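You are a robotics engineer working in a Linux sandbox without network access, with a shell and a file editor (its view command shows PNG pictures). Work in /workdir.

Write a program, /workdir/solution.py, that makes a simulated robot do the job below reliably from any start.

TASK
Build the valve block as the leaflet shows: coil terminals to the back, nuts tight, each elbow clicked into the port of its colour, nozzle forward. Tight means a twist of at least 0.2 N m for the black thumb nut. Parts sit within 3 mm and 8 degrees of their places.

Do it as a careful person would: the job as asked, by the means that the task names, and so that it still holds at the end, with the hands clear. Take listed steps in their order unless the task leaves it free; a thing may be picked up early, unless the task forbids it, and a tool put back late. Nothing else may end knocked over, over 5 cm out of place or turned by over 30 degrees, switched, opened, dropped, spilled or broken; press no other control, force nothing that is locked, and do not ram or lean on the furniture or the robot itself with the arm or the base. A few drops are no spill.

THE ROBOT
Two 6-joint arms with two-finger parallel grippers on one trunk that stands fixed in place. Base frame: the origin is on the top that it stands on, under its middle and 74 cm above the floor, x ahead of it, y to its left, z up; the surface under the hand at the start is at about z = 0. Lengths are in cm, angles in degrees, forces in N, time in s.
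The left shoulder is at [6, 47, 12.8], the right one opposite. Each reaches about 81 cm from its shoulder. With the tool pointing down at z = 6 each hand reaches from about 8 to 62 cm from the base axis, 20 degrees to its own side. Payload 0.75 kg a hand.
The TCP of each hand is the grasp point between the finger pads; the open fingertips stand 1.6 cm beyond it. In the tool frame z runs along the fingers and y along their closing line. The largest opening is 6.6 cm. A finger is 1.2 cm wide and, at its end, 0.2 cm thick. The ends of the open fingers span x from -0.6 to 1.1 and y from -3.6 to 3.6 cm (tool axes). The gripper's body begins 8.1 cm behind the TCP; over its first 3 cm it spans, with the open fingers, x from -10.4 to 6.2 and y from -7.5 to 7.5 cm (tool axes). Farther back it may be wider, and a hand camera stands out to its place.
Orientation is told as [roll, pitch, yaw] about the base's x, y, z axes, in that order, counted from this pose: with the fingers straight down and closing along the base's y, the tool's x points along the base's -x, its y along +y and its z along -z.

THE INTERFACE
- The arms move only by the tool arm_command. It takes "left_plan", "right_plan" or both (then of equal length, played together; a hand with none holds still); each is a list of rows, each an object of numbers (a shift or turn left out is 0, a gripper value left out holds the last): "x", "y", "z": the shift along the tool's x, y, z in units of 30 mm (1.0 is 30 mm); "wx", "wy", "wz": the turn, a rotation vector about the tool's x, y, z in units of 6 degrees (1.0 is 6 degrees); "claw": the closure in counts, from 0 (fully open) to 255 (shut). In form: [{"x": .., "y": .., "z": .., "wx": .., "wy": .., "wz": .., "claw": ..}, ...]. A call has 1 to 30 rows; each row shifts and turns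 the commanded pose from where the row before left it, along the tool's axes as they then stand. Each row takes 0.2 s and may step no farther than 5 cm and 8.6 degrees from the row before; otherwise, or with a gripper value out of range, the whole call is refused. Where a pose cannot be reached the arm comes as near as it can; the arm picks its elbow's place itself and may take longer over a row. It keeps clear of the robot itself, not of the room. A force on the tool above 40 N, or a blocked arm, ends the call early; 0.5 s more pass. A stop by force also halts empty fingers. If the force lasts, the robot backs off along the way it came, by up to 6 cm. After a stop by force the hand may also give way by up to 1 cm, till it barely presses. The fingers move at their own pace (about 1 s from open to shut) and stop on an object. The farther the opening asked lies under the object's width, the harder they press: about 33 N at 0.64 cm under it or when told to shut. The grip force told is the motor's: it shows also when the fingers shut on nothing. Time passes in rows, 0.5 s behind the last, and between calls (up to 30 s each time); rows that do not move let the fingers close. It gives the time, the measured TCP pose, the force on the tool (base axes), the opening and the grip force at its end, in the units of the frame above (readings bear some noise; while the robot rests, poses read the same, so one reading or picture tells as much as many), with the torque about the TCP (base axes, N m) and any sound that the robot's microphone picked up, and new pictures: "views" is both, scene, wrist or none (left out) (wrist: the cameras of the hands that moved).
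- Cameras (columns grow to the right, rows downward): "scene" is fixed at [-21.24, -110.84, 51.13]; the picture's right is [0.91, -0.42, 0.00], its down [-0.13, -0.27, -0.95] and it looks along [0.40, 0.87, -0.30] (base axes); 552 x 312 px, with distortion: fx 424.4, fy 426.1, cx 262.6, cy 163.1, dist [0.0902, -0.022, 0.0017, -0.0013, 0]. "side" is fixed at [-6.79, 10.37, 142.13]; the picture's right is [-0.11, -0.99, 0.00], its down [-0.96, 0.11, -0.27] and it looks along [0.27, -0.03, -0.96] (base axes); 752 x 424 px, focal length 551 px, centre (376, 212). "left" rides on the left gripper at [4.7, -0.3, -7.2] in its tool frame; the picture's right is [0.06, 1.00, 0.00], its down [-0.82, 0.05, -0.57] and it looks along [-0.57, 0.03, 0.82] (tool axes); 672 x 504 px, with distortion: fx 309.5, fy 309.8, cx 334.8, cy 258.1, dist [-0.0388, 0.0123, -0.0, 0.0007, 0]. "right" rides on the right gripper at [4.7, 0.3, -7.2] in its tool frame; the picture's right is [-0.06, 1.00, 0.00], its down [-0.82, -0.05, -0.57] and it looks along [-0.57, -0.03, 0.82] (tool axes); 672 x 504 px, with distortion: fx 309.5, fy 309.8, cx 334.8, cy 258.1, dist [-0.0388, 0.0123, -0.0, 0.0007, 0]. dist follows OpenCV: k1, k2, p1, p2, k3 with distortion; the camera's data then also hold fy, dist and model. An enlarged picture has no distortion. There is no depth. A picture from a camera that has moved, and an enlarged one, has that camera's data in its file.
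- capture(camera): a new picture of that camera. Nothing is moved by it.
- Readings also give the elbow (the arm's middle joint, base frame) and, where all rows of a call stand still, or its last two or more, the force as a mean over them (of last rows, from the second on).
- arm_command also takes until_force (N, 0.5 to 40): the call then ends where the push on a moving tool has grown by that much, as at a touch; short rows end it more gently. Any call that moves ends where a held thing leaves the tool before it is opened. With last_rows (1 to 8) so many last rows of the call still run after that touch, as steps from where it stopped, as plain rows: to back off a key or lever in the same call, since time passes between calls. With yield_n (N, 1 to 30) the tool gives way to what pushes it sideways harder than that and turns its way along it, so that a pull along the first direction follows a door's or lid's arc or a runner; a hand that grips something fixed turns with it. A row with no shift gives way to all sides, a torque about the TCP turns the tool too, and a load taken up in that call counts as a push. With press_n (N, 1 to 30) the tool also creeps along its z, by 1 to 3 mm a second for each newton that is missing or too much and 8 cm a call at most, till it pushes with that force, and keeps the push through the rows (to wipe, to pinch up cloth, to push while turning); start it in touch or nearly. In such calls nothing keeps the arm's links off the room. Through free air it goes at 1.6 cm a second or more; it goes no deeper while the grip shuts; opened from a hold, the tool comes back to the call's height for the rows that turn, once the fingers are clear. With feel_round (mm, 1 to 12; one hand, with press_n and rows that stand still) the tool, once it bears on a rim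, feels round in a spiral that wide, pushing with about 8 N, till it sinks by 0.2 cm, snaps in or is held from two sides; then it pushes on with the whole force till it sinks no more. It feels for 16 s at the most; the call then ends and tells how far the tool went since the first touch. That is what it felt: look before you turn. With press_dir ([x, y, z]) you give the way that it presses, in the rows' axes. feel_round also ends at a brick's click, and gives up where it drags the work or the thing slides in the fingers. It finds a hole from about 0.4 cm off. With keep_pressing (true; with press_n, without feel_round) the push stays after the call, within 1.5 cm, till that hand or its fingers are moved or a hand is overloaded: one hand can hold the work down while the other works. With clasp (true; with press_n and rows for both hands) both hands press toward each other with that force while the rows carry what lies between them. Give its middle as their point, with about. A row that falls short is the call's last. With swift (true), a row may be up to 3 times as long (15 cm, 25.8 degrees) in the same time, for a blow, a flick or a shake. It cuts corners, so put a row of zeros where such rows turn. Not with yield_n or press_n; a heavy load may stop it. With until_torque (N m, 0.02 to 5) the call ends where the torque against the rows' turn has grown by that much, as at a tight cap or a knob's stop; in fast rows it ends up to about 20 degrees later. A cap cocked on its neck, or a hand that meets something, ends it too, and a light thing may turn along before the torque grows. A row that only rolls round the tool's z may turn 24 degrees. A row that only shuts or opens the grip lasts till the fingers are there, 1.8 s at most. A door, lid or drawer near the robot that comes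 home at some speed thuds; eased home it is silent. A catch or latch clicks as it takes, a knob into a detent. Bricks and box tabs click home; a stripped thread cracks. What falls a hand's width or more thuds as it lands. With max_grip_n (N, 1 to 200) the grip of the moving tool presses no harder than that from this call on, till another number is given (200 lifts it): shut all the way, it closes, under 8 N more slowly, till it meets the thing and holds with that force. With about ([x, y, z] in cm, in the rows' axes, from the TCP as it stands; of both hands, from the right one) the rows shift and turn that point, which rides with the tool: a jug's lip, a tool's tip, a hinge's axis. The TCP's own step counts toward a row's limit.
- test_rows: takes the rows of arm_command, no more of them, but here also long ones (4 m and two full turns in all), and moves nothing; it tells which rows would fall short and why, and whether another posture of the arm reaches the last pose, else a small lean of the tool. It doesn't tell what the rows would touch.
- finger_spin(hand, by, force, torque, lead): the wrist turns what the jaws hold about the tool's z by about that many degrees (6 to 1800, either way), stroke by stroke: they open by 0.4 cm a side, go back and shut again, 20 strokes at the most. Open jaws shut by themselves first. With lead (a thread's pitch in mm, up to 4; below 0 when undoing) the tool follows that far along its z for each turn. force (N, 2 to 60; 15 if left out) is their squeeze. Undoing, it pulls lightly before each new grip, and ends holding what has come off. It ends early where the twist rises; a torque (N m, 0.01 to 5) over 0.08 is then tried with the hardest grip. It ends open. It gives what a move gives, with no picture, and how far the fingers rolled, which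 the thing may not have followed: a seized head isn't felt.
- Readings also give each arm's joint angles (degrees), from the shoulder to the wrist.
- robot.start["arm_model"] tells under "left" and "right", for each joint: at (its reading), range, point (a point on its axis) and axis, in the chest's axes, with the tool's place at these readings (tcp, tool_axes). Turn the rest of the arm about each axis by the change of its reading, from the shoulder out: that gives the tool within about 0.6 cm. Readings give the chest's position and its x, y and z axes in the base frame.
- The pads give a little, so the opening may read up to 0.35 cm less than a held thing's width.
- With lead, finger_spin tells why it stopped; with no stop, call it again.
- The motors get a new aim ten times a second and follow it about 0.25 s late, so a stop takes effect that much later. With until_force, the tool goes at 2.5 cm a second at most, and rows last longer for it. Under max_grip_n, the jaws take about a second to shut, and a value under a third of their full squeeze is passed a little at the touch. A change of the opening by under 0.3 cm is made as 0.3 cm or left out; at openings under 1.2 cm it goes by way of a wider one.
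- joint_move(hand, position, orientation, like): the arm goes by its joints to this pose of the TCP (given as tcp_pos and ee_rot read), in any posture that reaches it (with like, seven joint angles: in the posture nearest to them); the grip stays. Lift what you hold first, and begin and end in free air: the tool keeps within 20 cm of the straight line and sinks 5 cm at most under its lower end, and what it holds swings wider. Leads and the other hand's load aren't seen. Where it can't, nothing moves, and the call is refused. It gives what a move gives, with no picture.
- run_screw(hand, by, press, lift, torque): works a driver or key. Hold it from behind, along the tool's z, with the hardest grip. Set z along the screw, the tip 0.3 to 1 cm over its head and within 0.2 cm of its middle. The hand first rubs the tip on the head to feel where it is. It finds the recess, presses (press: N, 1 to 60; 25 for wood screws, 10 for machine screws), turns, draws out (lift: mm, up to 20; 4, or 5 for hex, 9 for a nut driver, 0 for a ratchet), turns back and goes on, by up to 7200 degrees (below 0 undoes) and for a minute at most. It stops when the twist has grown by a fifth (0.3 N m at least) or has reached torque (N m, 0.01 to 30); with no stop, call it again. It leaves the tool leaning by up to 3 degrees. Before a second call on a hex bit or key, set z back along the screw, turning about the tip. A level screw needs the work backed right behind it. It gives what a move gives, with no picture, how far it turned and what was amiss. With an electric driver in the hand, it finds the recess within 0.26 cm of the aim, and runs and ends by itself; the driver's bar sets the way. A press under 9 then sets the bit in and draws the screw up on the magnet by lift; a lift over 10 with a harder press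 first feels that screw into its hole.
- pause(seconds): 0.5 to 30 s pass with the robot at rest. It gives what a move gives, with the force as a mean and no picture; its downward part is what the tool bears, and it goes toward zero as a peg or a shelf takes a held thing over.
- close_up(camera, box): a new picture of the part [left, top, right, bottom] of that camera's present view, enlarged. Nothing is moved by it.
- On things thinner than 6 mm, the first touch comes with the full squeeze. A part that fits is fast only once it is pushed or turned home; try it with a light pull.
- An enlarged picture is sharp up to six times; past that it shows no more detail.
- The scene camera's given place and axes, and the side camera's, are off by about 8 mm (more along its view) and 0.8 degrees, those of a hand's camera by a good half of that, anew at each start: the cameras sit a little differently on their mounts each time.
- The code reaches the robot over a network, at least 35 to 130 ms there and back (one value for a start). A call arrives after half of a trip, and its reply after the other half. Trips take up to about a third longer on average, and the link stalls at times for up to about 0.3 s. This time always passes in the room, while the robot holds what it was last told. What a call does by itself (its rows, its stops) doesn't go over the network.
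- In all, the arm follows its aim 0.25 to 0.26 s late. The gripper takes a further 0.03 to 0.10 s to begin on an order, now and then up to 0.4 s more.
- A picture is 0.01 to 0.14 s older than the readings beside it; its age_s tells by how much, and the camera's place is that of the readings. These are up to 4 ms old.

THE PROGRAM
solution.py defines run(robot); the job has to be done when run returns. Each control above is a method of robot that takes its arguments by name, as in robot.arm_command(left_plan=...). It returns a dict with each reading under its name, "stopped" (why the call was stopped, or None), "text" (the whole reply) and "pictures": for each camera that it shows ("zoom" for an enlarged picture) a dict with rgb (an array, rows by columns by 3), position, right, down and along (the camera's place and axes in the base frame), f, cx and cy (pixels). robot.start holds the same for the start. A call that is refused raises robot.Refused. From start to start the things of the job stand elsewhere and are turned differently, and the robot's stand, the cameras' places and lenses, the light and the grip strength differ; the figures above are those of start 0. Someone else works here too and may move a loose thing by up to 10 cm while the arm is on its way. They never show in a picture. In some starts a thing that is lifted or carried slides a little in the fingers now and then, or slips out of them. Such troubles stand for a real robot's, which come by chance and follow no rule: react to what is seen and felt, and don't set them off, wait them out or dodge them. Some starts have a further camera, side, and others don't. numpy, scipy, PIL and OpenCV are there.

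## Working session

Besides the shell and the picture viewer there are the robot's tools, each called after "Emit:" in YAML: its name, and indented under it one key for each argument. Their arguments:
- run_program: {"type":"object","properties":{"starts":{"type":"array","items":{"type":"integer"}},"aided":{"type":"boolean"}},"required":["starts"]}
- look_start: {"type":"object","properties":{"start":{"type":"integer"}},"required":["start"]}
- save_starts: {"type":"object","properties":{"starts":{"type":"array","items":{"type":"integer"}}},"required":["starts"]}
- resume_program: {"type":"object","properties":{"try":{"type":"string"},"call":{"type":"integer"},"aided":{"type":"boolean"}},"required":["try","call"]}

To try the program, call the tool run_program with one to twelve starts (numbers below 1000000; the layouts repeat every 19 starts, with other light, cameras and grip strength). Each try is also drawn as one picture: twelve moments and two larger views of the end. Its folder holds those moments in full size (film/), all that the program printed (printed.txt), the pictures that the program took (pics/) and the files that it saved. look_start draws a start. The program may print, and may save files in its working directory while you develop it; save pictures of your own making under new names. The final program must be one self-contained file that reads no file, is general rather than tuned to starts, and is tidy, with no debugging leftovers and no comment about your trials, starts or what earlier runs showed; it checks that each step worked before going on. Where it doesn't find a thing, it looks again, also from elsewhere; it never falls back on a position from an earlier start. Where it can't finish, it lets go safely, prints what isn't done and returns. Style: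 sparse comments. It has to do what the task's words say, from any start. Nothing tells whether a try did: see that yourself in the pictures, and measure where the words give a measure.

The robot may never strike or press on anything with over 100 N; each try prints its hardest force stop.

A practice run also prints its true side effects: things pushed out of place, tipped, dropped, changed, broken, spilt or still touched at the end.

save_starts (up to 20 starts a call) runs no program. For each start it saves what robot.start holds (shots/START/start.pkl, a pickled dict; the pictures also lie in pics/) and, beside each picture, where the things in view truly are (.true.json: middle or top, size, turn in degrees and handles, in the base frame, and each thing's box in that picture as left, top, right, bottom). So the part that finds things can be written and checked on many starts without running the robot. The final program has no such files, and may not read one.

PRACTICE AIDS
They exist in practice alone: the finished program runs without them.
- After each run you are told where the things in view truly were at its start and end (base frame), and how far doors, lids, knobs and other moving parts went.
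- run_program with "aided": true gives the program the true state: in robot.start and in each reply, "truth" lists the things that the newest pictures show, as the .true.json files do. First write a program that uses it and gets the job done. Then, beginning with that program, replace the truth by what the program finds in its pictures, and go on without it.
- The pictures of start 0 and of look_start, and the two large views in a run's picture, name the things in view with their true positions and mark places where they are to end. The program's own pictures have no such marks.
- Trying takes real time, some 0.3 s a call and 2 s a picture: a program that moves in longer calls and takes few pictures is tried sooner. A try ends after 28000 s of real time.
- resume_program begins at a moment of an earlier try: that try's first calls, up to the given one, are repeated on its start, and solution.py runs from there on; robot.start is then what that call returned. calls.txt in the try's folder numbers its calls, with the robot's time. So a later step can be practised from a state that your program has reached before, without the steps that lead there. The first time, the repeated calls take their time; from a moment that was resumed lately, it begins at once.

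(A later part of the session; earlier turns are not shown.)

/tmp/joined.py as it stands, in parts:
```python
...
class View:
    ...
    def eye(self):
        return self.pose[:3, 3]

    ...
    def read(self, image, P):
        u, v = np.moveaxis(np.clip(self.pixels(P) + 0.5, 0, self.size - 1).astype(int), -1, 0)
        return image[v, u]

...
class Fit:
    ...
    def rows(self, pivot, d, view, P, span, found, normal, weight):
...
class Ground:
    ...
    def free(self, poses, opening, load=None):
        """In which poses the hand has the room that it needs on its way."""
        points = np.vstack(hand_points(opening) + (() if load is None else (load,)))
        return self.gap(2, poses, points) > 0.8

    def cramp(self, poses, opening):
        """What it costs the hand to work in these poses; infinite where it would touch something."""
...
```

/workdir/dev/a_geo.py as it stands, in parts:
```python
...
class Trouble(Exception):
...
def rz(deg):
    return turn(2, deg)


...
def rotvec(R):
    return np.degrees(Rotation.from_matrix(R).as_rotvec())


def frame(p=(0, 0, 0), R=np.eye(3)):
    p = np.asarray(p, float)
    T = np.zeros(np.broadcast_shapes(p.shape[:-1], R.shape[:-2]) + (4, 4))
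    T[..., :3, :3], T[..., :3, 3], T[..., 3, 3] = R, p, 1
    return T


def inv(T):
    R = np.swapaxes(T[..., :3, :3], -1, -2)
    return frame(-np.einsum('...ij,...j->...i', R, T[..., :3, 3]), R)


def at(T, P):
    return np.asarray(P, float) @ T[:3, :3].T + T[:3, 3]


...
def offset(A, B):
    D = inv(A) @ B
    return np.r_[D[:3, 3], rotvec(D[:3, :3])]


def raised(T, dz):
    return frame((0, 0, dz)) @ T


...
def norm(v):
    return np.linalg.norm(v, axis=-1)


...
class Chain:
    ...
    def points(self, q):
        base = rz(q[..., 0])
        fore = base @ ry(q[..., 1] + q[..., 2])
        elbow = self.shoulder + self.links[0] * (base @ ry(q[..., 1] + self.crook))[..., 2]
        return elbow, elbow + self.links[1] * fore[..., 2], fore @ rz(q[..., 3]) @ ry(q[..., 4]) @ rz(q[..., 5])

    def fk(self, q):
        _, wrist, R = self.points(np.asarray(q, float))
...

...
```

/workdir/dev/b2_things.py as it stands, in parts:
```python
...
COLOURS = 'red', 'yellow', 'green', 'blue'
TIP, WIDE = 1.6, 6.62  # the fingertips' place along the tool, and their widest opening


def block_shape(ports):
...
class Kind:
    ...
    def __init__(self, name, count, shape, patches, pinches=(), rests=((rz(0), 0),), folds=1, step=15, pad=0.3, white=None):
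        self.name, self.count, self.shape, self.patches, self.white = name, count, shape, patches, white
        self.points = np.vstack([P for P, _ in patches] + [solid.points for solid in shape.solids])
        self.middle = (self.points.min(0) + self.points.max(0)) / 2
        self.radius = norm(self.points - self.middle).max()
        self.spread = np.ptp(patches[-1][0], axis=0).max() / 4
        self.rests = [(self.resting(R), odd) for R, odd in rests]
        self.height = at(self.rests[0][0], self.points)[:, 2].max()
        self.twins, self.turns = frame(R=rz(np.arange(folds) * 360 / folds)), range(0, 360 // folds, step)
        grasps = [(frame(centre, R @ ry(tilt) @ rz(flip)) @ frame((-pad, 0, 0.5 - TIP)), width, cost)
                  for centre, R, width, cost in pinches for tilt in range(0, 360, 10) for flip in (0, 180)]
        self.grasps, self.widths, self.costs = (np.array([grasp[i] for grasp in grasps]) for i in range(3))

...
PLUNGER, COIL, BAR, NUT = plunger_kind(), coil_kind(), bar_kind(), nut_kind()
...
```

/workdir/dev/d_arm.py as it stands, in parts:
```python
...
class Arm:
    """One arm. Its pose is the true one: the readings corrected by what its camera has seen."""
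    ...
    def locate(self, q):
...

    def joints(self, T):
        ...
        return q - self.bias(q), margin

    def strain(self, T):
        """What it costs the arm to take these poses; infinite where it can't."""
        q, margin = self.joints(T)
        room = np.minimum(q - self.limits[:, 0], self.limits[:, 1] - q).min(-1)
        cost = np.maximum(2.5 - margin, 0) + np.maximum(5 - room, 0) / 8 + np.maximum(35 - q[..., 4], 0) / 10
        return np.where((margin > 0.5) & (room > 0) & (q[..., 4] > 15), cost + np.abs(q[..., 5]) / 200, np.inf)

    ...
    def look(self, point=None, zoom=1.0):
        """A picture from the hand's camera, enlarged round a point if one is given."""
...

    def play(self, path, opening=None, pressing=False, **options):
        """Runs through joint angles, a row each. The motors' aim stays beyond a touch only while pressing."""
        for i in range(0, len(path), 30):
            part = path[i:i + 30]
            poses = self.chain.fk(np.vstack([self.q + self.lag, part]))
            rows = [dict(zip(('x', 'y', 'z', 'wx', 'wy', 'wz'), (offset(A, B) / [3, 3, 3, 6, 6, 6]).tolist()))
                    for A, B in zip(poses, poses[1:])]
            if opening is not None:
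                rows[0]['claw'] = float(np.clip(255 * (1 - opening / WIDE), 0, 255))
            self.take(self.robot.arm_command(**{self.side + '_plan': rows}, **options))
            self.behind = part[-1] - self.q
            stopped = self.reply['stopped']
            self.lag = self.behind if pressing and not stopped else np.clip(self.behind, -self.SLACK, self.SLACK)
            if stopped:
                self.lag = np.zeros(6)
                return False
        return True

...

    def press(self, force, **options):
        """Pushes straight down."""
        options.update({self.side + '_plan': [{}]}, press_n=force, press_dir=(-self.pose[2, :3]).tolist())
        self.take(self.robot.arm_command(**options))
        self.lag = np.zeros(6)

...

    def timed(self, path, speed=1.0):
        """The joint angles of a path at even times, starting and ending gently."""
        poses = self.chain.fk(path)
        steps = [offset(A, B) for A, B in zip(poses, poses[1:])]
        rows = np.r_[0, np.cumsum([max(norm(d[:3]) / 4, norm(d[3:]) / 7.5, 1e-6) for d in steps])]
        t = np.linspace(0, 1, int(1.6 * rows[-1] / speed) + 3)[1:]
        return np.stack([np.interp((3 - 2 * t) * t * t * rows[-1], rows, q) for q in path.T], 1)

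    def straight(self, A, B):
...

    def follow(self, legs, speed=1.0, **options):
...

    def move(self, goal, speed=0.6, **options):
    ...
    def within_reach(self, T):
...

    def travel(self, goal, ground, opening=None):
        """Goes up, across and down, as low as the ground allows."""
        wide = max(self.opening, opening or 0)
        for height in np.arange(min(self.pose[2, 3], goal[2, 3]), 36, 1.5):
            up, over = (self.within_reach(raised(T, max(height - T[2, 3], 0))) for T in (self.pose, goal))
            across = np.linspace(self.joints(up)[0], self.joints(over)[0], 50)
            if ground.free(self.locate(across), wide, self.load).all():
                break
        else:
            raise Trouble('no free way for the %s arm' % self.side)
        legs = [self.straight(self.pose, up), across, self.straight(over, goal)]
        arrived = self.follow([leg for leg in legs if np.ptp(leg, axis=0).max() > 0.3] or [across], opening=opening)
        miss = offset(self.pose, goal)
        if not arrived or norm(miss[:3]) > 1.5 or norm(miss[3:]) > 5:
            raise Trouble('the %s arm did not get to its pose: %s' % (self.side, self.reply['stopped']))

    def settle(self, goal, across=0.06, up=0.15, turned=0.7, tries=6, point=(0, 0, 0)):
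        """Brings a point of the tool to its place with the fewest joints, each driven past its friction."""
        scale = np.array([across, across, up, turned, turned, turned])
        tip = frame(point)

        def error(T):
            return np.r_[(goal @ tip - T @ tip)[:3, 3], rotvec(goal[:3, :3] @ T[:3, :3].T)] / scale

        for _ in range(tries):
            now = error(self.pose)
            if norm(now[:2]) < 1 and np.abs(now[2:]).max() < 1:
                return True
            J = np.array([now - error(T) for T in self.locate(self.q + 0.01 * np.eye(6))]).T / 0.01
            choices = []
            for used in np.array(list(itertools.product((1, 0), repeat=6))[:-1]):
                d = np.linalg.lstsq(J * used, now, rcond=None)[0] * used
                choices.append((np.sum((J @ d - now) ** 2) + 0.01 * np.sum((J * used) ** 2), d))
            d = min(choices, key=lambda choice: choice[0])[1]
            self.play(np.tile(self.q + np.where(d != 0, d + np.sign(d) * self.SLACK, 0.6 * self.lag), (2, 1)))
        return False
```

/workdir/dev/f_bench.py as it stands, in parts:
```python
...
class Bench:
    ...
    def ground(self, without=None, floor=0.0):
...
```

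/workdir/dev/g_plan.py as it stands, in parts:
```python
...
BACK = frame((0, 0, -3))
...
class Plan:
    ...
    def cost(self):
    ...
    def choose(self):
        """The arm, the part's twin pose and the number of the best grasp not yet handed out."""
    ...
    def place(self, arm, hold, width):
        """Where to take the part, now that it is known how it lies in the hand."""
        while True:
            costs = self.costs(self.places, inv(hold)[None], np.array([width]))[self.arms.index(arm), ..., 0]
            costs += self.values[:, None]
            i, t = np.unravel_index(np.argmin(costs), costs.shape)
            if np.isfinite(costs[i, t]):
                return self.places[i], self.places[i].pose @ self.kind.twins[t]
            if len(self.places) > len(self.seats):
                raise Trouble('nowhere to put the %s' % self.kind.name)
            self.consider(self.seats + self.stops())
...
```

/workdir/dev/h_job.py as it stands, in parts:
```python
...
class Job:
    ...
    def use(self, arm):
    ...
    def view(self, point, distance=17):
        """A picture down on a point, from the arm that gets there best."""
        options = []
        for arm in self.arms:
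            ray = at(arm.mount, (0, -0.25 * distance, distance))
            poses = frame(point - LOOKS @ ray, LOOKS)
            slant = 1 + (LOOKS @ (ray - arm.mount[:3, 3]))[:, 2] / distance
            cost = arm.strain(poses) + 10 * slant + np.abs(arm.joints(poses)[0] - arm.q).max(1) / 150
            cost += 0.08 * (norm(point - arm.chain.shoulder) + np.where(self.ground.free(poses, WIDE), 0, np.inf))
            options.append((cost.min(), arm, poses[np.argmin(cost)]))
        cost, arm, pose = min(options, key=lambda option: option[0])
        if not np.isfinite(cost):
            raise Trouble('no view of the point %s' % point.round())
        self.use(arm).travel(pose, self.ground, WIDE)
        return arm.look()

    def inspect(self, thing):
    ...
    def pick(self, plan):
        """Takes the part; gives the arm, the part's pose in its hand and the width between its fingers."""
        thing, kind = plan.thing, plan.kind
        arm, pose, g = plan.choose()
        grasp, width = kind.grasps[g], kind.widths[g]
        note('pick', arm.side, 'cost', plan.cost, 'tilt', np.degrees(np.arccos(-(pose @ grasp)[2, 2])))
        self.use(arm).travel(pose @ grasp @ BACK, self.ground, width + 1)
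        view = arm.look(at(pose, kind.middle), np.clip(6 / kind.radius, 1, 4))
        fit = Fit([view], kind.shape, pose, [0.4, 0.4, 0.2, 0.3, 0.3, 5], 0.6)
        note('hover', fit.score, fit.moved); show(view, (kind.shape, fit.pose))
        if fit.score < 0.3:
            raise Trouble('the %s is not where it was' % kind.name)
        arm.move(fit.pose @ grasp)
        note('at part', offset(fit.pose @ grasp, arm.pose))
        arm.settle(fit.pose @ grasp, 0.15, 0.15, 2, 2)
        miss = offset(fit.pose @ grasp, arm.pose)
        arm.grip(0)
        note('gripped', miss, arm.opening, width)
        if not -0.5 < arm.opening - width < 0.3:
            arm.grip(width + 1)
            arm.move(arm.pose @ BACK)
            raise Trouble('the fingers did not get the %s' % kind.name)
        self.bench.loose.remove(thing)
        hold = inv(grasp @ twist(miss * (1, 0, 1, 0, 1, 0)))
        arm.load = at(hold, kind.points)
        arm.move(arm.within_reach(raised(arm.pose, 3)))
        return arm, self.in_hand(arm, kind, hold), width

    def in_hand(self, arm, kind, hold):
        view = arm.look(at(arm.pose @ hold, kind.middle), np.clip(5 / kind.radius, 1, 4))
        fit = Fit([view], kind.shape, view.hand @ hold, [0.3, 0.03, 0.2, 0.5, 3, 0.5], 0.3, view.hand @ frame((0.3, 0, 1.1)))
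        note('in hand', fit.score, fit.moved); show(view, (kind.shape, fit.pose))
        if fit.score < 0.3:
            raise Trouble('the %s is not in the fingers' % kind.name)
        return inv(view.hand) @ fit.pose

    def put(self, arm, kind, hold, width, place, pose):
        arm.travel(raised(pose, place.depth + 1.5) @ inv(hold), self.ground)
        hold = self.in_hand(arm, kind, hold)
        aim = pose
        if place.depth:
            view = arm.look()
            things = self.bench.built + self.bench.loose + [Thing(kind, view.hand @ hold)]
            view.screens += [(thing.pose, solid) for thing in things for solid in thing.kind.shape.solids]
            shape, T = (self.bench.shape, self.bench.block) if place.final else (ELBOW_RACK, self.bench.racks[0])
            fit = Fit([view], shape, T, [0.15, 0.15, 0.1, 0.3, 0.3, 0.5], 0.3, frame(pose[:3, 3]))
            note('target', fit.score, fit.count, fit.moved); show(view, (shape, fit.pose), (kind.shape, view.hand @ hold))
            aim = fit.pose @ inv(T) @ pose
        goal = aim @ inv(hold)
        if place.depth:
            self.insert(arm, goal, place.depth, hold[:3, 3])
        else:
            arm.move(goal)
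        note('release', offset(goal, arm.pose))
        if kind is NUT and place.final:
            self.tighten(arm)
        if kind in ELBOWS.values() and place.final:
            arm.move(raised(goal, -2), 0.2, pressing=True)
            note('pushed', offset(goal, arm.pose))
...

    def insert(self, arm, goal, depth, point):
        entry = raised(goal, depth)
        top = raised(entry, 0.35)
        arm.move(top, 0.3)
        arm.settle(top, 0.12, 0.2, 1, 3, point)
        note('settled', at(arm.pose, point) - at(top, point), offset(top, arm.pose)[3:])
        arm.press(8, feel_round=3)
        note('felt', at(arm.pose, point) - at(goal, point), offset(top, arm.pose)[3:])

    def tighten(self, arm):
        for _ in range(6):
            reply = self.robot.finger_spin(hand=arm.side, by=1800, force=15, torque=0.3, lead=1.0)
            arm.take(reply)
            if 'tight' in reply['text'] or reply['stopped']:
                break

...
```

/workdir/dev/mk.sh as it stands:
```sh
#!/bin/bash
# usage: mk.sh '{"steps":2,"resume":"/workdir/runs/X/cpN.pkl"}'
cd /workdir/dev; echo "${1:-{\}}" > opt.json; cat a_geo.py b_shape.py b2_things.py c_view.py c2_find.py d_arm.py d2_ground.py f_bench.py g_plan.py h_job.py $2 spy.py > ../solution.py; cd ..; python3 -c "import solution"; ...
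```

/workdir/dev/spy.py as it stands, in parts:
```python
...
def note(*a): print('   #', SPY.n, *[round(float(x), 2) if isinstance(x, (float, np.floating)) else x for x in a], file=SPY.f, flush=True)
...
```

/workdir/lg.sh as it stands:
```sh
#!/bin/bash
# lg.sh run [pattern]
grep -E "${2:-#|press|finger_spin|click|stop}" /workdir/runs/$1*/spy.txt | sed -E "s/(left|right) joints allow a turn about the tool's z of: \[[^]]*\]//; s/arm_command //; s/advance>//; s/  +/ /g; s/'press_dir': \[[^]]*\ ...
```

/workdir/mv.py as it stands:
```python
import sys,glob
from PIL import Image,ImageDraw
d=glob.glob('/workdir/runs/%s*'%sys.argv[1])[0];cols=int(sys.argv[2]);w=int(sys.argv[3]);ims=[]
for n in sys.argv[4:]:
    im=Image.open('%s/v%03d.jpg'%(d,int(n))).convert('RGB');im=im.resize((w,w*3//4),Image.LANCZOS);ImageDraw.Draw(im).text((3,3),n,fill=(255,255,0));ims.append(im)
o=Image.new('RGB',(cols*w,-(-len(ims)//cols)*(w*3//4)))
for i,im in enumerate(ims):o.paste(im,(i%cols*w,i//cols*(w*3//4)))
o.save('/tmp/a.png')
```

```bash
cd /workdir; ./lg.sh 024 'TRY|feel_round|in hand|TROUB|pick l'
```

```text
 # 160 pick left cost 5.8 tilt 0.04
 # 161 TROUBLE the left arm did not get to its pose: None
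 # 164 pick left cost 5.7 tilt 19.86
 # 171 in hand 0.63 [ 0.05 0.01 -0.02 0.55 1.51 -0.07]
 # 173 in hand 0.62 [ 0. 0. -0. 0.02 0.04 0.03]
 # 187 TRY 0.5 0.4 -0.8 6.5; 0.3 -0.7 -0.5; -0.0 -0.6 -0.9; -0.2 -0.1 -1.4; -0.3 -0.1 -1.5; -0.3 -0.1 -1.5; -0.3 -0.0 -1.6; -0.3 -0.0 -1.7; -0.3 -0.1 -1.7; -0.3 -0.1 -1.7; -0.2 -0.1 -1.7; [-0.8, -2.0, 0.9]
 # 191 TRY 0.5 0.9 -0.1 4.8; -0.5 -0.6 -4.5; [0.3, -0.6, 1.2]
 # 204 TRY 0.5 -0.9 0.1 1.4; -0.5 -0.2 -1.6; -0.4 -0.0 -1.8; -0.3 -0.1 -1.8; -0.3 -0.2 -1.7; -0.3 -0.1 -1.9; -0.2 -0.2 -2.0; -0.1 -0.2 -2.2; -0.2 -0.3 -2.8; -0.3 -0.3 -2.9; -0.3 -0.3 -3.1; [-0.6, -3.3, 0.8]
 # 209 TRY 0.5 0.7 -1.0 3.5; -0.3 -0.5 -1.3; -0.7 -0.1 -5.3; [-1.3, -0.6, 0.7]
 # 213 TRY 0.5 0.3 -0.8 3.7; -1.0 -0.3 -4.8; [0.1, -0.8, 0.7]
 # 217 TRY 0.5 0.5 -1.1 6.1; -0.7 -0.9 -3.6; [-0.6, 0.1, 2.0]
 # 221 TRY 0.9 0.6 -0.6 2.5; -1.0 -0.8 -9.7; [1.5, -0.8, 1.5]
 # 234 TRY 0.9 1.6 -0.1 2.6; -0.2 -1.0 -1.1; -0.3 -0.7 -1.7; -0.6 -0.7 -2.3; -0.7 -0.4 -1.9; -0.6 -0.3 -2.4; -0.4 -0.3 -2.4; -0.4 -0.3 -2.5; -0.1 0.6 -0.4; 0.2 -0.1 -0.9; 0.2 -0.1 -0.9; [-0.3, -2.3, 1.0]
 # 238 TRY 0.9 0.5 -0.0 2.7; -0.6 0.1 -9.0; [-0.9, -0.3, 0.9]
 # 243 TRY 0.9 0.9 -0.3 3.9; 0.1 -1.3 -1.1; -0.5 -0.2 -11.2; [1.5, -3.4, 1.1]
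 # 249 TRY 0.9 0.7 -1.2 4.6; 0.5 -1.2 -0.7; 0.2 -1.2 -1.0; -0.5 -0.1 -9.1; [-0.7, -1.5, 0.6]
 # 254 TRY 0.9 0.5 -0.5 3.6; -0.1 -1.1 -1.1; -0.8 -0.3 -7.7; [0.9, -3.0, 1.1]
259 407.1 put>insert>press {'feel_round': 8, 'left_plan': 1, 'press_n': 5, } [32.43, -1.5, 6.51] [2.5, -21.6, -1.8] [-11.2, 16.5, 10.0] 2.76 | the left tool went since the first touch: [0.09, -0.11, 0.0]
 # 259 TRY feel 0.8 -0.7 3.0; -0.3 -0.2 -2.8; 0.3 -1.7 -26.7; [-11.2, 16.5, 10.0]
264 432.1 put>insert>press {'feel_round': 8, 'left_plan': 1, 'press_n': 5, } [32.3, -1.33, 6.49] [0.2, -21.9, -2.2] [-3.3, 1.4, 2.9] 2.76 | the left tool went since the first touch: [-0.09, 0.05, -0.14]
 # 264 TRY feel 1.5 -0.7 6.3; 0.4 -1.1 0.7; -1.1 -1.3 -26.6; [-3.3, 1.4, 2.9]
269 442.1 put>insert>press {'feel_round': 8, 'left_plan': 1, 'press_n': 5, } [32.36, -1.39, 6.89] [2.1, -20.5, -1.4] [1.9, -2.8, 0.9] 2.76 | the left tool went since the first touch: [-0.08, 0.05, -2.17] | stopped in row 1 (left hand): it sank and bears again, or is held from two sides; the commanded pose is now the measured one
 # 269 TRY feel 2.4 1.8 2.7; -0.0 -1.0 -0.6; -0.9 -0.8 -22.9; [1.9, -2.8, 0.9]
274 450.1 put>insert>press {'feel_round': 8, 'left_plan': 1, 'press_n': 5, } [32.25, -1.39, 8.41] [1.5, -21.7, -1.2] [0.8, -2.5, 1.8] 2.76 | the left tool went since the first touch: [-0.08, 0.04, -0.88] | stopped in row 1 (left hand): it sank and bears again, or is held from two sides; the commanded pose is now the measured one
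 # 274 TRY feel 0.4 -0.4 4.4; 0.2 -0.4 2.0; -1.3 -1.2 -7.5; [0.8, -2.5, 1.8]
279 457.8 put>insert>press {'feel_round': 8, 'left_plan': 1, 'press_n': 5, } [32.28, -1.39, 8.32] [2.0, -21.4, -1.1] [2.0, -4.2, 2.5] 2.76 | the left tool went since the first touch: [-0.13, -0.01, -1.04] | stopped in row 1 (left hand): it sank and bears again, or is held from two sides; the commanded pose is now the measured on
 # 279 TRY feel -0.3 -0.0 2.6; 0.1 -0.5 1.6; -1.1 -0.9 -8.5; [2.0, -4.2, 2.5]
284 470.4 put>insert>press {'feel_round': 8, 'left_plan': 1, 'press_n': 5, } [32.29, -1.46, 8.31] [2.8, -21.5, -1.3] [2.1, -2.6, 2.2] 2.76 | the left tool went since the first touch: [-0.27, -0.03, -1.21] | stopped in row 1 (left hand): it sank and bears again, or is held from two sides; the commanded pose is now the measured on
 # 284 TRY feel 1.6 -0.9 5.4; 2.0 -1.2 3.3; -0.9 -1.2 -8.7; [2.1, -2.6, 2.2]
```

```bash
cd /workdir; cat dev/e_probe.py | cut -c1-240; grep -h test_rows runs/013*/spy.txt | head -3 | cut -c1-400; head -c 2500 runs/013*/printed.txt; ./lg.sh 024 '^161 ' 700
```

```text
import pickle,re
def run(robot):
    L,R=Arm(robot,'left'),Arm(robot,'right');g=Ground([],24)
    R.travel(tool((30,-34,28)),g);L.travel(tool((30,34,28)),g)
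    def test(a,path):
        path=[a.pose]+path
        rows=[dict(zip(('x','y','z','wx','wy','wz'),(offset(A,B)/[3,3,3,6,6,6]).tolist())) for A,B in zip(path,path[1:])]
        return re.sub(r'row (\d+), [\d, ]+',r'row \1..',robot.test_rows(**{a.side+'_plan':rows})['text'])
    for a in (L,R):
        s=a.sign
        for p in((7.5,2.7,6),(5,20,3),(-2,28,3)):
            note(a.side,p,test(a,[tool((p[0],p[1]*s,p[2]),-60*s)]))
        for r,z in((16,3),(20,3),(28,3),(40,3),(55,3),(30,28)):
            for sg in(-1,1):
                azs=np.r_[np.arange(0,60,20),np.arange(60,130,3)]*s*sg
                note(a.side,r,z,sg,test(a,[tool(a.chain.shoulder*(1,1,0)+rz(az)[:,0]*r+(0,0,z),az) for az in azs]))
        for yaw in(0,90,180):
            note(a.side,'in',yaw,test(a,[tool(a.chain.shoulder*(1,1,0)+rz(-30*s)[:,0]*r+(0,0,2.5),(yaw*.85-30)*s) for r in range(30,4,-1)]))
        for r in(20,30,45):
          for yaw in (0,150):
            note(a.side,'pitch',r,yaw,test(a,[frame(a.chain.shoulder*(1,1,0)+(r,0,3),ry(p)@rz(yaw*s)@DOWN) for p in range(0,60,3)]))
3 None test test_rows {'left_plan': 1} left hand would fall short: row 1 (row 1: the arm would meet the robot's body; short by 13.3 cm and 18.0 degrees; no clear posture reaches the last pose from here; it does with the tool turned by [-15.0, 26.0, -1.0] degrees about the base axes)
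4 None test test_rows {'left_plan': 1} left hand would fall short: row 1 (row 1: the arm would meet the robot's body; short by 10.0 cm and 16.0 degrees; no clear posture reaches the last pose from here; it does with the tool turned by [-15.0, 26.0, -1.0] degrees about the base axes)
5 None test test_rows {'left_plan': 1} left hand would fall short: row 1 (row 1: the arm would meet the robot's body; short by 15.4 cm and 22.0 degrees; no clear posture reaches the last pose from here)
161 264.8 pick>travel>follow>play {'left_plan': 27} [12.65, 33.86, 8.63] [4.9, 0.3, 26.4] [1.6, -1.7, 1.3] 3.81 left hand out of reach, approached as far as the arm can: row 19 (row 19: the arm would meet the robot's body; short by 0.2 cm and 4.0 degrees) | 
```

```bash
cd /workdir/dev; python3 - <<'E'
s=open('d_arm.py').read()
a=s.index('    def press(');b=s.index('    def timed(')
s=s[:a]+'''    def wrist_step(self, point, shift):
        """The turns of the wrist joints, which have the least friction, that shift a point in x, y and yaw."""
        J = np.array([drift(self.pose, T, point) for T in self.locate(self.q + 0.01 * np.eye(6)[3:])]) / 0.01
        return np.r_[0, 0, 0, np.linalg.solve(J @ J.T + 0.003 * np.eye(3), J @ shift)]

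    def nudge(self, goal, point, down, gain=1.0):
        """Lowers the aim and steers a point of the tool over its place."""
        d = self.joints(raised(self.pose, -down))[0] - self.q + self.wrist_step(point, gain * drift(self.pose, goal, point))
        if abs(d[5]) > 0.05 and np.sign(d[5]) * self.lag[5] < 0.2:
            self.lag[5] += 0.3 * np.sign(d[5])
        return self.play(self.q + self.lag + np.linspace(0, 1, 4)[1:, None] * d, pressing=True)

    def stir(self, point, radius, yaw):
        """Rubs a point of the tool round in a spiral, out and back, and rocks the tool about the upright."""
        t = np.linspace(0, 1, 25)[1:]
        shifts = np.sin(np.pi * t)[:, None] * np.c_[radius * rz(1080 * t)[:, :2, 0], yaw * np.sin(8 * np.pi * t)]
        return self.play(self.q + self.lag + [self.wrist_step(point, shift) for shift in shifts], pressing=True)

'''+s[b:]
a=s.index('            poses = self.chain.fk(np.vstack([self.q + self.lag, part]))');b=s.index('            if opening is not None:')
s=s[:a]+'            rows = self.rows(part)\n'+s[b:]
s=s.replace('''    def play(''','''    def rows(self, path):
        poses = self.chain.fk(np.vstack([self.q + self.lag, path]))
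        return [dict(zip(('x', 'y', 'z', 'wx', 'wy', 'wz'), (offset(A, B) / [3, 3, 3, 6, 6, 6]).tolist()))
                for A, B in zip(poses, poses[1:])]

    def play(''')
a=s.index('    def travel(');b=s.index('    def settle(')
s=s[:a]+'''    def route(self, goal, ground, opening, then=()):
        """A way up, across and down, as low as the ground allows; None if the robot itself is in the way."""
        wide, tests = max(self.opening, opening or 0), 0
        for height in np.arange(min(self.pose[2, 3], goal[2, 3]), 36, 1.5):
            up, over = (self.within_reach(raised(T, max(height - T[2, 3], 0))) for T in (self.pose, goal))
            across = np.linspace(self.joints(up)[0], self.joints(over)[0], 50)
            if ground.free(self.locate(across), wide, self.load).all():
                legs = [self.straight(self.pose, up), across, self.straight(over, goal)]
                path = np.vstack([across[::7], legs[2][-1]] + [self.joints(T)[0] for T in then])
                if 'would fall short:' not in self.robot.test_rows(**{self.side + '_plan': self.rows(path)})['text']:
                    return [leg for leg in legs if np.ptp(leg, axis=0).max() > 0.3] or [across]
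                return None

    def travel(self, goal, ground, opening=None, then=()):
        """Goes to a pose, if it can, and if it can go on from there to the poses in `then`."""
        legs = self.route(goal, ground, opening, then)
        if legs is None:
            return False
        arrived = self.follow(legs, opening=opening)
        miss = offset(self.pose, goal)
        if not arrived or norm(miss[:3]) > 1.5 or norm(miss[3:]) > 5:
            raise Trouble('the %s arm did not get to its pose: %s' % (self.side, self.reply['stopped']))
        return True

'''+s[b:]
s=s.replace("wide, tests = max(self.opening, opening or 0), 0","wide = max(self.opening, opening or 0)")
s=s.replace("""        return np.where((margin > 0.5) &""","""        cost += np.maximum(22 - norm((self.chain.points(q)[1] - self.chain.shoulder)[..., :2]), 0) / 2
        return np.where((margin > 0.5) &""")
open('d_arm.py','w').write(s)
s=open('a_geo.py').read()
s=s.replace('''def raised(''','''def drift(A, B, point):
    """How far a point that rides with the pose shifts in x and y, and how far the pose turns about the upright."""
    return np.r_[(at(B, point) - at(A, point))[:2], rotvec(B[:3, :3] @ A[:3, :3].T)[2]]


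def raised(''')
open('a_geo.py','w').write(s)
s=open('h_job.py').read()
a=s.index('    def insert(');b=s.index('    def tighten')
s=s[:a]+'''    def insert(self, arm, goal, depth, point, rock):
        """Lowers a part into or onto its seat. Where it bears on the rim, it is rubbed round till it sinks."""
        def height():
            return at(arm.pose, point)[2] - at(goal, point)[2]

        arm.move(raised(goal, depth + 0.7), 0.3)
        arm.nudge(goal, point, height() - depth - 0.3, 0.7)
        aim, inside, log = height(), False, []
        for radius in (0, 0.1, 0, 0.17, 0, 0.25, 0, 0.35, 0.45, 0):
            if radius:
                arm.stir(point, radius, rock * radius)
            while True:
                before = min(height(), depth)
                log.append('%.2f: %.1f %.1f %.2f %.1f;' % (radius, *drift(goal, arm.pose, point) * (10, 10, 1), (height() - depth) * 10))
                if before < depth - 0.35 and not inside:
                    inside, goal = True, frame((*drift(goal, arm.pose, point)[:2], 0)) @ goal
                down = aim - max(before - 0.8, -0.4)
                aim -= down
                arm.nudge(goal, point, down, 0.7)
                if height() < 0.2:
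                    note('INSERTED', *log, height())
                    return
                if before - height() < 0.25:
                    break
        note('STUCK', *log)
        raise SystemError

'''+s[b:]
s=s.replace("self.insert(arm, goal, place.depth, hold[:3, 3])","self.insert(arm, goal, place.depth, at(hold, (0, 0, kind.points[:, 2].min())), 6 * (kind is BAR))")
s=s.replace('''        arm, pose, g = plan.choose()
        grasp, width = kind.grasps[g], kind.widths[g]
''','''        while True:
            arm, pose, g = plan.choose()
            grasp, width = kind.grasps[g], kind.widths[g]
            if self.use(arm).travel(pose @ grasp @ BACK, self.ground, width + 1, [pose @ grasp]):
                break
''').replace("        self.use(arm).travel(pose @ grasp @ BACK, self.ground, width + 1)\n","")
s=s.replace('''        cost, arm, pose = min(options, key=lambda option: option[0])
        if not np.isfinite(cost):
            raise Trouble('no view of the point %s' % point.round())
        self.use(arm).travel(pose, self.ground, WIDE)
        return arm.look()
''','''        for cost, arm, pose in sorted(options, key=lambda option: option[0])[:60:3]:
            if np.isfinite(cost) and self.use(arm).travel(pose, self.ground, WIDE):
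                return arm.look()
        raise Trouble('no view of the point %s' % point.round())
''').replace("options.append((cost.min(), arm, poses[np.argmin(cost)]))","options += zip(cost, itertools.repeat(arm), poses)")
s=s.replace("        arm.travel(raised(pose, place.depth + 1.5) @ inv(hold), self.ground)\n","        if not arm.travel(raised(pose, place.depth + 1.5) @ inv(hold), self.ground, then=[pose @ inv(hold)]):\n            raise SystemError\n")
open('h_job.py','w').write(s)
E
./mk.sh '{"steps":6,"resume":"/workdir/runs/017_start1/cp157.pkl"}'
```

```text
(no output)
```

Emit:
resume_program:
  try: "017_start1"
  call: 157

```text
start 1: the program ran to its end; ended at 395 s after 83 calls; force stops 0; side effects: vb coil2 is still touched; picture: runs/025_start1/film.png
truly, at the start (base frame, cm): valve plunger middle [26.5, 33.8, 1.4], turned -108.0 degrees; valve coil middle [25.3, 18.4, 1.4], turned -55.0 degrees; valve plunger middle [30.5, 39.3, 1.4], turned 126.0 degrees; valve coil middle [31.3, 15.9, 1.4], turned -78.0 degrees; valve plunger middle [15.7, 8.2, 1.4], turned 39.0 degrees; valve coil middle [23.6, 27.7, 1.4], turned 110.0 degrees; valve plunger middle [21.3, 22.9, 1.4], turned 137.0 degrees; valve coil middle [12.1, 33.2, 1.4], turned 133.0 degrees; clamp bar middle [21.4, -1.9, 0.5], turned -97.0 degrees; red hose elbow middle [50.0, -24.5, 0.8], turned -163.0 degrees; yellow hose elbow middle [28.2, -18.5, 0.8], turned 64.0 degrees; green hose elbow middle [29.3, -39.4, 0.8], turned 141.0 degrees; blue hose elbow middle [46.0, -31.2, 0.8], turned 111.0 degrees; black thumb nut middle [31.2, -26.2, 0.8], turned -132.0 degrees; black thumb nut middle [23.0, -22.1, 0.8], turned -179.0 degrees; air manifold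 middle [31.4, 0.0, 4.6], turned -90.0 degrees
truly, at the end (base frame, cm): valve plunger middle [31.9, -2.0, 4.4], turned -105.0 degrees; valve coil middle [25.3, 18.4, 1.4], turned -55.0 degrees; valve plunger middle [31.9, -6.0, 4.4], turned 101.0 degrees; valve coil middle [31.5, 16.8, 1.4], turned -78.0 degrees; valve plunger middle [31.9, 6.0, 4.4], turned 80.0 degrees; valve coil middle [32.1, 2.0, 5.4], turned -90.0 degrees; valve coil middle [32.2, 6.0, 4.4], turned -91.0 degrees; clamp bar middle [21.4, -1.9, 0.5], turned -97.0 degrees; red hose elbow middle [50.0, -24.5, 0.8], turned -163.0 degrees; yellow hose elbow middle [28.2, -18.5, 0.8], turned 64.0 degrees; green hose elbow middle [29.3, -39.4, 0.8], turned 141.0 degrees; blue hose elbow middle [46.0, -31.2, 0.8], turned 111.0 degrees; black thumb nut middle [31.2, -26.2, 0.8], turned -132.0 degrees; black thumb nut middle [23.0, -22.1, 0.8], turned -179.0 degrees; air manifold middle [31.3, 0.0, 4.6], turned -90.0 degrees; leaflet middle [48.7, 6.9, 13.3], turned -94.0 degrees
```

```bash
cd /workdir; ./lg.sh 025 'INSERT|STUCK|TROUB|pick [lr]|check|spin|left [0-9]|click|target' 500; grep -m2 test_rows runs/025*/spy.txt | cut -c1-200
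```

```text
 # 157 === checkpoint coil
 # 163 pick left cost 7.95 tilt 20.16
 # 175 target 0.84 221 [ 0. 0.04 -0.03 0.12 0.19 -0.09]
 # 185 INSERTED 0.00: 0.6 1.2 0.11 2.6; 0.10: -0.1 0.8 -0.05 -8.4; 0.10: 0.2 -0.1 0.29 -13.9; 0.10: 0.1 -0.1 0.22 -16.9; 0.00: 0.0 -0.1 -0.28 -18.7; 0.17: 0.3 -0.3 -0.14 -22.4; 0.03
 # 188 left 0.86 [-0.01 -0.04 -0.03 0.58 0.05 -0.51]
 # 188 === checkpoint coil
 # 194 pick left cost 4.07 tilt 9.88
 # 201 TROUBLE the coil is not in the fingers
 # 205 === checkpoint coil
 # 211 pick left cost 2.87 tilt 9.63
 # 223 target 0.89 406 [0.04 0.01 0.01 0.04 0.23 0. ]
 # 240 STUCK 0.00: -0.4 0.2 0.09 2.2; 0.10: -0.3 -0.3 -0.17 -3.9; 0.00: 0.1 -0.2 -0.28 -5.8; 0.17: -0.2 0.4 0.22 -7.8; 0.00: -0.2 0.2 0.22 -8.3; 0.25: -0.7 -0.0 0.01 -11.3; 0.00: -0.6 0.1 0.01 -12.1; 0.35: -0.2 -0.3 -0.10 -14.4; 0.45: -0.5 0.2 -0.09 -17.0; 0.00: -0.3 -0.1 -0.19 -17.1;
158 None advance>next_part>inspect>view>travel>route test_rows {'left_plan': 9} every row is in reach
162 None advance>pick>travel>route test_rows {'left_plan': 10} every row is in reach
```

```bash
cd /workdir; ./lg.sh 025 '^(19[5-9]|20[01]) |# (19[5-9]|20[01])' 200; ls runs/025*/v*; python3 mv.py 025 3 440 188 197 201
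```

```text
195 None pick>look>look close_up {'camera': 'left'} 
 # 195 hover 0.51 [ 0.01 0. -0.03 -0.12 0.13 0.07]
196 311.7 pick>move>follow>play {'left_plan': 5} [31.49, 15.79, 4.19] [-0.2, -9.8, 11.0] [-0.5, -3.5, 11.6] 3.91 
 # 196 at part [ 0.04 -0.64 -0.71 2.17 -0.66 0.1 ]
197 312.6 pick>settle>play {'left_plan': 2} [31.55, 15.62, 4.08] [0.5, -10.7, 11.2] [-0.5, -6.2, 14.5] 3.97 
198 313.6 pick>settle>play {'left_plan': 2} [31.49, 15.8, 4.2] [1.1, -9.4, 11.1] [0.3, -7.5, 19.6] 4.0 
199 319.1 pick>grip {'left_plan': 1} [31.51, 15.83, 4.41] [1.3, -9.2, 10.9] [-0.9, -6.6, 25.3] 2.79 
 # 199 gripped [ 0.03 -0.63 -0.7 0.84 -0.29 0. ] 2.79 2.8
200 320.7 pick>move>follow>play {'left_plan': 5} [31.44, 17.83, 5.0] [6.4, -7.5, 11.9] [0.3, -0.5, -3.4] 0.87 
201 None pick>in_hand>look>look close_up {'camera': 'left'} 
 # 201 in hand 0.15 [ 0.14 0. -0.29 -0.19 -4.75 0.25]
 # 201 TROUBLE the coil is not in the fingers
runs/025_start1/v164.jpg
runs/025_start1/v170.jpg
runs/025_start1/v174.jpg
runs/025_start1/v175.jpg
runs/025_start1/v188.jpg
runs/025_start1/v195.jpg
runs/025_start1/v201.jpg
runs/025_start1/v212.jpg
runs/025_start1/v218.jpg
runs/025_start1/v222.jpg
runs/025_start1/v223.jpg
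runs/025_start1/views.pklTraceback (most recent call last):
  File "/workdir/mv.py", line 5, in <module>
    im=Image.open('%s/v%03d.jpg'%(d,int(n))).convert('RGB');im=im.resize((w,w*3//4),Image.LANCZOS);ImageDraw.Draw(im).text((3,3),n,fill=(255,255,0));ims.append(im)
       ~~~~~~~~~~^^^^^^^^^^^^^^^^^^^^^^^^^^^
    fp = builtins.open(filename, "rb")
FileNotFoundError: [Errno 2] No such file or directory: '/workdir/runs/025_start1/v197.jpg'
```

View /tmp/a.png

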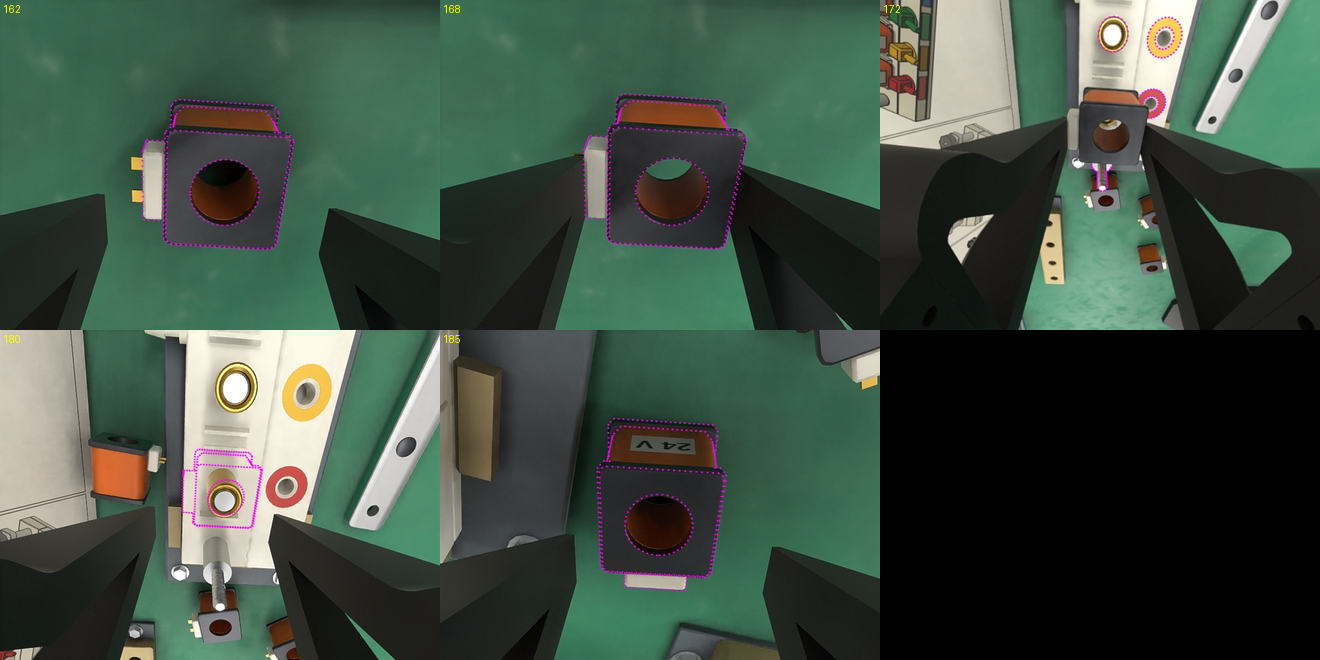

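```bash
cd /workdir/dev; cat >> spy.py <<'E'
_follow = Arm.follow
def follow(self, legs, *a, **k):
    q, lag = self.q.copy(), self.lag.copy(); r = _follow(self, legs, *a, **k)
    d = legs[-1][-1] - legs[-1][-2]
    print(_js.dumps([self.side, *[np.round(v, 3).tolist() for v in (q, lag, legs[-1][-1], d, self.q)], len(legs), self.load is not None, a]), file=open('moves.txt', 'a'))
    return r
Arm.follow = follow
E
python3 - <<'E'
s=open('h_job.py').read()
a=s.index('        aim, inside, log = height()');b=s.index("        note('STUCK'")
s=s[:a]+'''        aim, lowest, stalls, log = height(), depth, 0, []
        while stalls < 12:
            inside = lowest < depth - 0.35
            if stalls % 2 == 0 < stalls:
                arm.stir(point, 0.04 * stalls + 0.03, rock * (0.04 * stalls + 0.03))
            down = aim - max(min(lowest, height()) - (1.4 if inside else 0.8) - 0.05 * stalls, -0.6)
            aim -= down
            arm.nudge(goal, point, down, 0.7)
            log.append('%d: %.1f %.1f %.2f %.1f;' % (stalls, *drift(goal, arm.pose, point) * (10, 10, 1), (height() - depth) * 10))
            if height() < 0.2:
                note('INSERTED', *log, height())
                return
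            if not inside and height() < depth - 0.35:
                goal = frame((*drift(goal, arm.pose, point)[:2], 0)) @ goal
            stalls += height() > lowest - 0.2
            lowest = min(lowest, height())
'''+s[b:]
a=s.index('        arm.move(fit.pose @ grasp)');b=s.index("        miss = offset(fit.pose @ grasp, arm.pose)")
s=s[:a]+'''        goal = fit.pose @ grasp
        near = goal @ frame((0, 0, at(inv(grasp), kind.points)[:, 2].min().clip(0, TIP) - TIP - 0.3))
        arm.move(near)
        note('near part', offset(near, arm.pose))
        arm.settle(near, 0.15, 0.25, 1.5, 3, PAD)
        arm.move(goal, 0.3)
        note('at part', offset(goal, arm.pose))
        arm.settle(goal, 0.2, 0.15, 1.5, 2, PAD)
'''+s[b:]
s=s.replace("        if fit.score < 0.3:\n            raise Trouble('the %s is not in the fingers' % kind.name)","        if fit.score < 0.25:\n            raise Trouble('the %s is not in the fingers' % kind.name)").replace("frame((0.3, 0, 1.1))","frame(PAD)")
s=s.replace("self.ground, width + 1, [pose @ grasp]):","self.ground, opening, [pose @ grasp]):").replace('''            if self.use(arm).travel(pose @ grasp''','''            opening = min(width + np.array([1.8, 1.4, 1]), key=lambda w: plan.ground.cramp((pose @ grasp)[None], w)[0])
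            if self.use(arm).travel(pose @ grasp''')
open('h_job.py','w').write(s)
s=open('b2_things.py').read()
s=s.replace("widest opening\n","widest opening\nPAD = np.array([0.3, 0, TIP - 0.5])\n").replace("pad=0.3","pad=PAD[0]").replace("(-pad, 0, 0.5 - TIP)","(-pad, 0, -PAD[2])")
open('b2_things.py','w').write(s)
E
./mk.sh '{"steps":6,"resume":"/workdir/runs/025_start1/cp188.pkl"}'
```

```text
(no output)
```

Emit:
resume_program:
  try: "025_start1"
  call: 188

```text
start 1: the program ran to its end; ended at 489 s after 140 calls; force stops 0; side effects: none; picture: runs/026_start1/film.png
truly, at the start (base frame, cm): valve plunger middle [26.5, 33.8, 1.4], turned -108.0 degrees; valve coil middle [25.3, 18.4, 1.4], turned -55.0 degrees; valve plunger middle [30.5, 39.3, 1.4], turned 126.0 degrees; valve coil middle [31.3, 15.9, 1.4], turned -78.0 degrees; valve plunger middle [15.7, 8.2, 1.4], turned 39.0 degrees; valve coil middle [23.6, 27.7, 1.4], turned 110.0 degrees; valve plunger middle [21.3, 22.9, 1.4], turned 137.0 degrees; valve coil middle [12.1, 33.2, 1.4], turned 133.0 degrees; clamp bar middle [21.4, -1.9, 0.5], turned -97.0 degrees; red hose elbow middle [50.0, -24.5, 0.8], turned -163.0 degrees; yellow hose elbow middle [28.2, -18.5, 0.8], turned 64.0 degrees; green hose elbow middle [29.3, -39.4, 0.8], turned 141.0 degrees; blue hose elbow middle [46.0, -31.2, 0.8], turned 111.0 degrees; black thumb nut middle [31.2, -26.2, 0.8], turned -132.0 degrees; black thumb nut middle [23.0, -22.1, 0.8], turned -179.0 degrees; air manifold middle [31.4, 0.0, 4.6], turned -90.0 degrees
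truly, at the end (base frame, cm): valve plunger middle [31.9, -2.0, 4.4], turned -105.0 degrees; valve coil middle [32.1, -6.0, 4.4], turned -92.0 degrees; valve coil middle [32.2, 2.0, 4.4], turned -91.0 degrees; valve plunger middle [31.9, 6.0, 4.4], turned 80.0 degrees; valve coil middle [32.2, -2.0, 4.4], turned -90.0 degrees; valve plunger middle [32.0, 2.0, 4.4], turned 121.0 degrees; valve coil middle [32.2, 6.0, 4.4], turned -91.0 degrees; clamp bar middle [32.0, 0.0, 6.3], turned -90.0 degrees; red hose elbow middle [50.0, -24.5, 0.8], turned -163.0 degrees; yellow hose elbow middle [28.2, -18.5, 0.8], turned 64.0 degrees; green hose elbow middle [29.3, -39.4, 0.8], turned 141.0 degrees; blue hose elbow middle [46.0, -31.2, 0.8], turned 111.0 degrees; black thumb nut middle [31.2, -26.2, 0.8], turned -132.0 degrees; black thumb nut middle [31.9, -9.6, 8.0], turned 166.0 degrees; air manifold middle [31.4, 0.0, 4.6], turned -90.0 degrees; leaflet middle [48.7, 6.9, 13.3], turned -94.0 degrees
```

```bash
cd /workdir; ./lg.sh 026 'INSERT|STUCK|TROUB|pick [lr]|check|spin|# [0-9]* left|click|target|gripped' 500
```

```text
 # 188 === checkpoint coil
 # 194 pick left cost 4.12 tilt 9.9
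 # 201 gripped [-0.01 -0.04 -0.02 0.33 0.27 0.21] 2.76 2.8
 # 207 target 0.87 397 [ 0.01 0. -0.04 0.06 0.23 0.01]
 # 212 INSERTED 0: -0.2 -0.0 0.11 -6.8; 0: -0.3 -0.3 0.09 -19.2; 0: -0.3 -0.4 -0.03 -26.5; -0.35
 # 215 left 0.53 [-0. 0.02 -0. -0.23 0.15 -1.42]
 # 215 === checkpoint coil
 # 221 pick left cost 2.9 tilt 10.13
 # 227 gripped [-0.1 0.01 0.12 -0.11 0.01 0.33] 2.76 2.8
 # 234 target 0.93 356 [ 0.03 -0. -0.01 0.12 0.22 0.04]
 # 247 INSERTED 0: -0.3 -0.6 0.09 -2.3; 0: 0.1 -0.5 -0.01 -2.8; 1: 0.2 -0.3 -0.01 -3.5; 2: -0.3 0.3 -0.13 -12.4; 2: -0.3 -0.1 -0.07 -17.9; 2: -0.2 0.2 0.03 -20.8; 2: -0.2 0.2 0.03 -21.1; 0.19
 # 250 left 0.53 [ 0.02 0.05 -0.01 -0.24 0.18 0.02]
 # 250 === checkpoint coil
 # 256 pick left cost 5.05 tilt 19.81
 # 261 gripped [-0.04 0.04 0.06 0.1 0.3 -0.16] 2.76 2.8
 # 267 target 0.92 178 [ 0.07 0.01 -0.02 0.15 0.08 0.02]
 # 273 INSERTED 0: -0.1 -0.7 -0.18 -3.0; 0: -0.2 -0.5 0.31 -9.3; 0: -0.1 -0.0 0.27 -20.1; 0: -0.1 -0.0 -0.03 -24.4; -0.14
 # 276 left 0.53 [-0.03 0.03 -0. -0.19 0.44 -2.39]
 # 276 === checkpoint bar
 # 284 pick right cost 1.68 tilt 0.06
 # 288 gripped [ 0.07 0.02 0.13 0.07 -0.2 0. ] 2.17 2.2
 # 294 target 0.99 120 [ 0.01 -0.02 0. -0.02 0.02 -0.06]
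 # 299 INSERTED 0: 0.3 0.1 0.04 -7.2; 0: 0.1 -0.0 0.02 -18.5; 0: 0.2 -0.1 0.01 -25.9; -0.09
 # 302 left 0.64 [ 0.02 0.04 0.07 -0.01 0.11 -0.16]
 # 302 === checkpoint nut
 # 308 pick right cost 1.1 tilt 0.45
 # 309 TROUBLE the nut is not where it was
 # 309 === checkpoint nut
 # 315 pick right cost 0.96 tilt 0.19
 # 319 gripped [ 0.05 0.01 0. -0.33 0.23 -0.04] 2.64 2.6
 # 324 TROUBLE the nut is not in the fingers
 # 328 === checkpoint nut
```

```bash
cd /workdir; ./lg.sh 026 '# 3[0-2][0-9]' 200; python3 mv.py 026 3 440 294 302 309 316 321 324
```

```text
 # 302 left 0.64 [ 0.02 0.04 0.07 -0.01 0.11 -0.16]
 # 302 === checkpoint nut
 # 306 inspect nut [ 31.31 -26.29 0.75] 0.86 [0.42] [0] [ 0.05 0.09 -0.19 0.23 -0.39 8.59]
 # 308 pick right cost 1.1 tilt 0.45
 # 309 hover 0.23 [0.03 0. 0.11 0.56 0.1 0.54]
 # 309 TROUBLE the nut is not where it was
 # 309 === checkpoint nut
 # 313 inspect nut [ 23.11 -22.2 0.75] 0.87 [0.42] [0] [ 0.01 0.02 -0.15 -0.16 0.1 6.49]
 # 315 pick right cost 0.96 tilt 0.19
 # 316 hover 0.38 [-0.01 0.04 0.06 0.34 0.32 0.17]
 # 317 near part [ 0.07 0.02 0. 0.16 0.04 -0.15]
 # 318 at part [ 0.05 0.01 0. -0.33 0.23 -0.04]
 # 319 gripped [ 0.05 0.01 0. -0.33 0.23 -0.04] 2.64 2.6
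 # 321 in hand 0.32 [ 0. -0. -0.08 -0.48 -0.95 0.01]
 # 324 in hand 0.23 [-0.04 -0. 0.04 0.02 -1.84 0.07]
 # 324 TROUBLE the nut is not in the fingers
 # 328 === checkpoint nut
```

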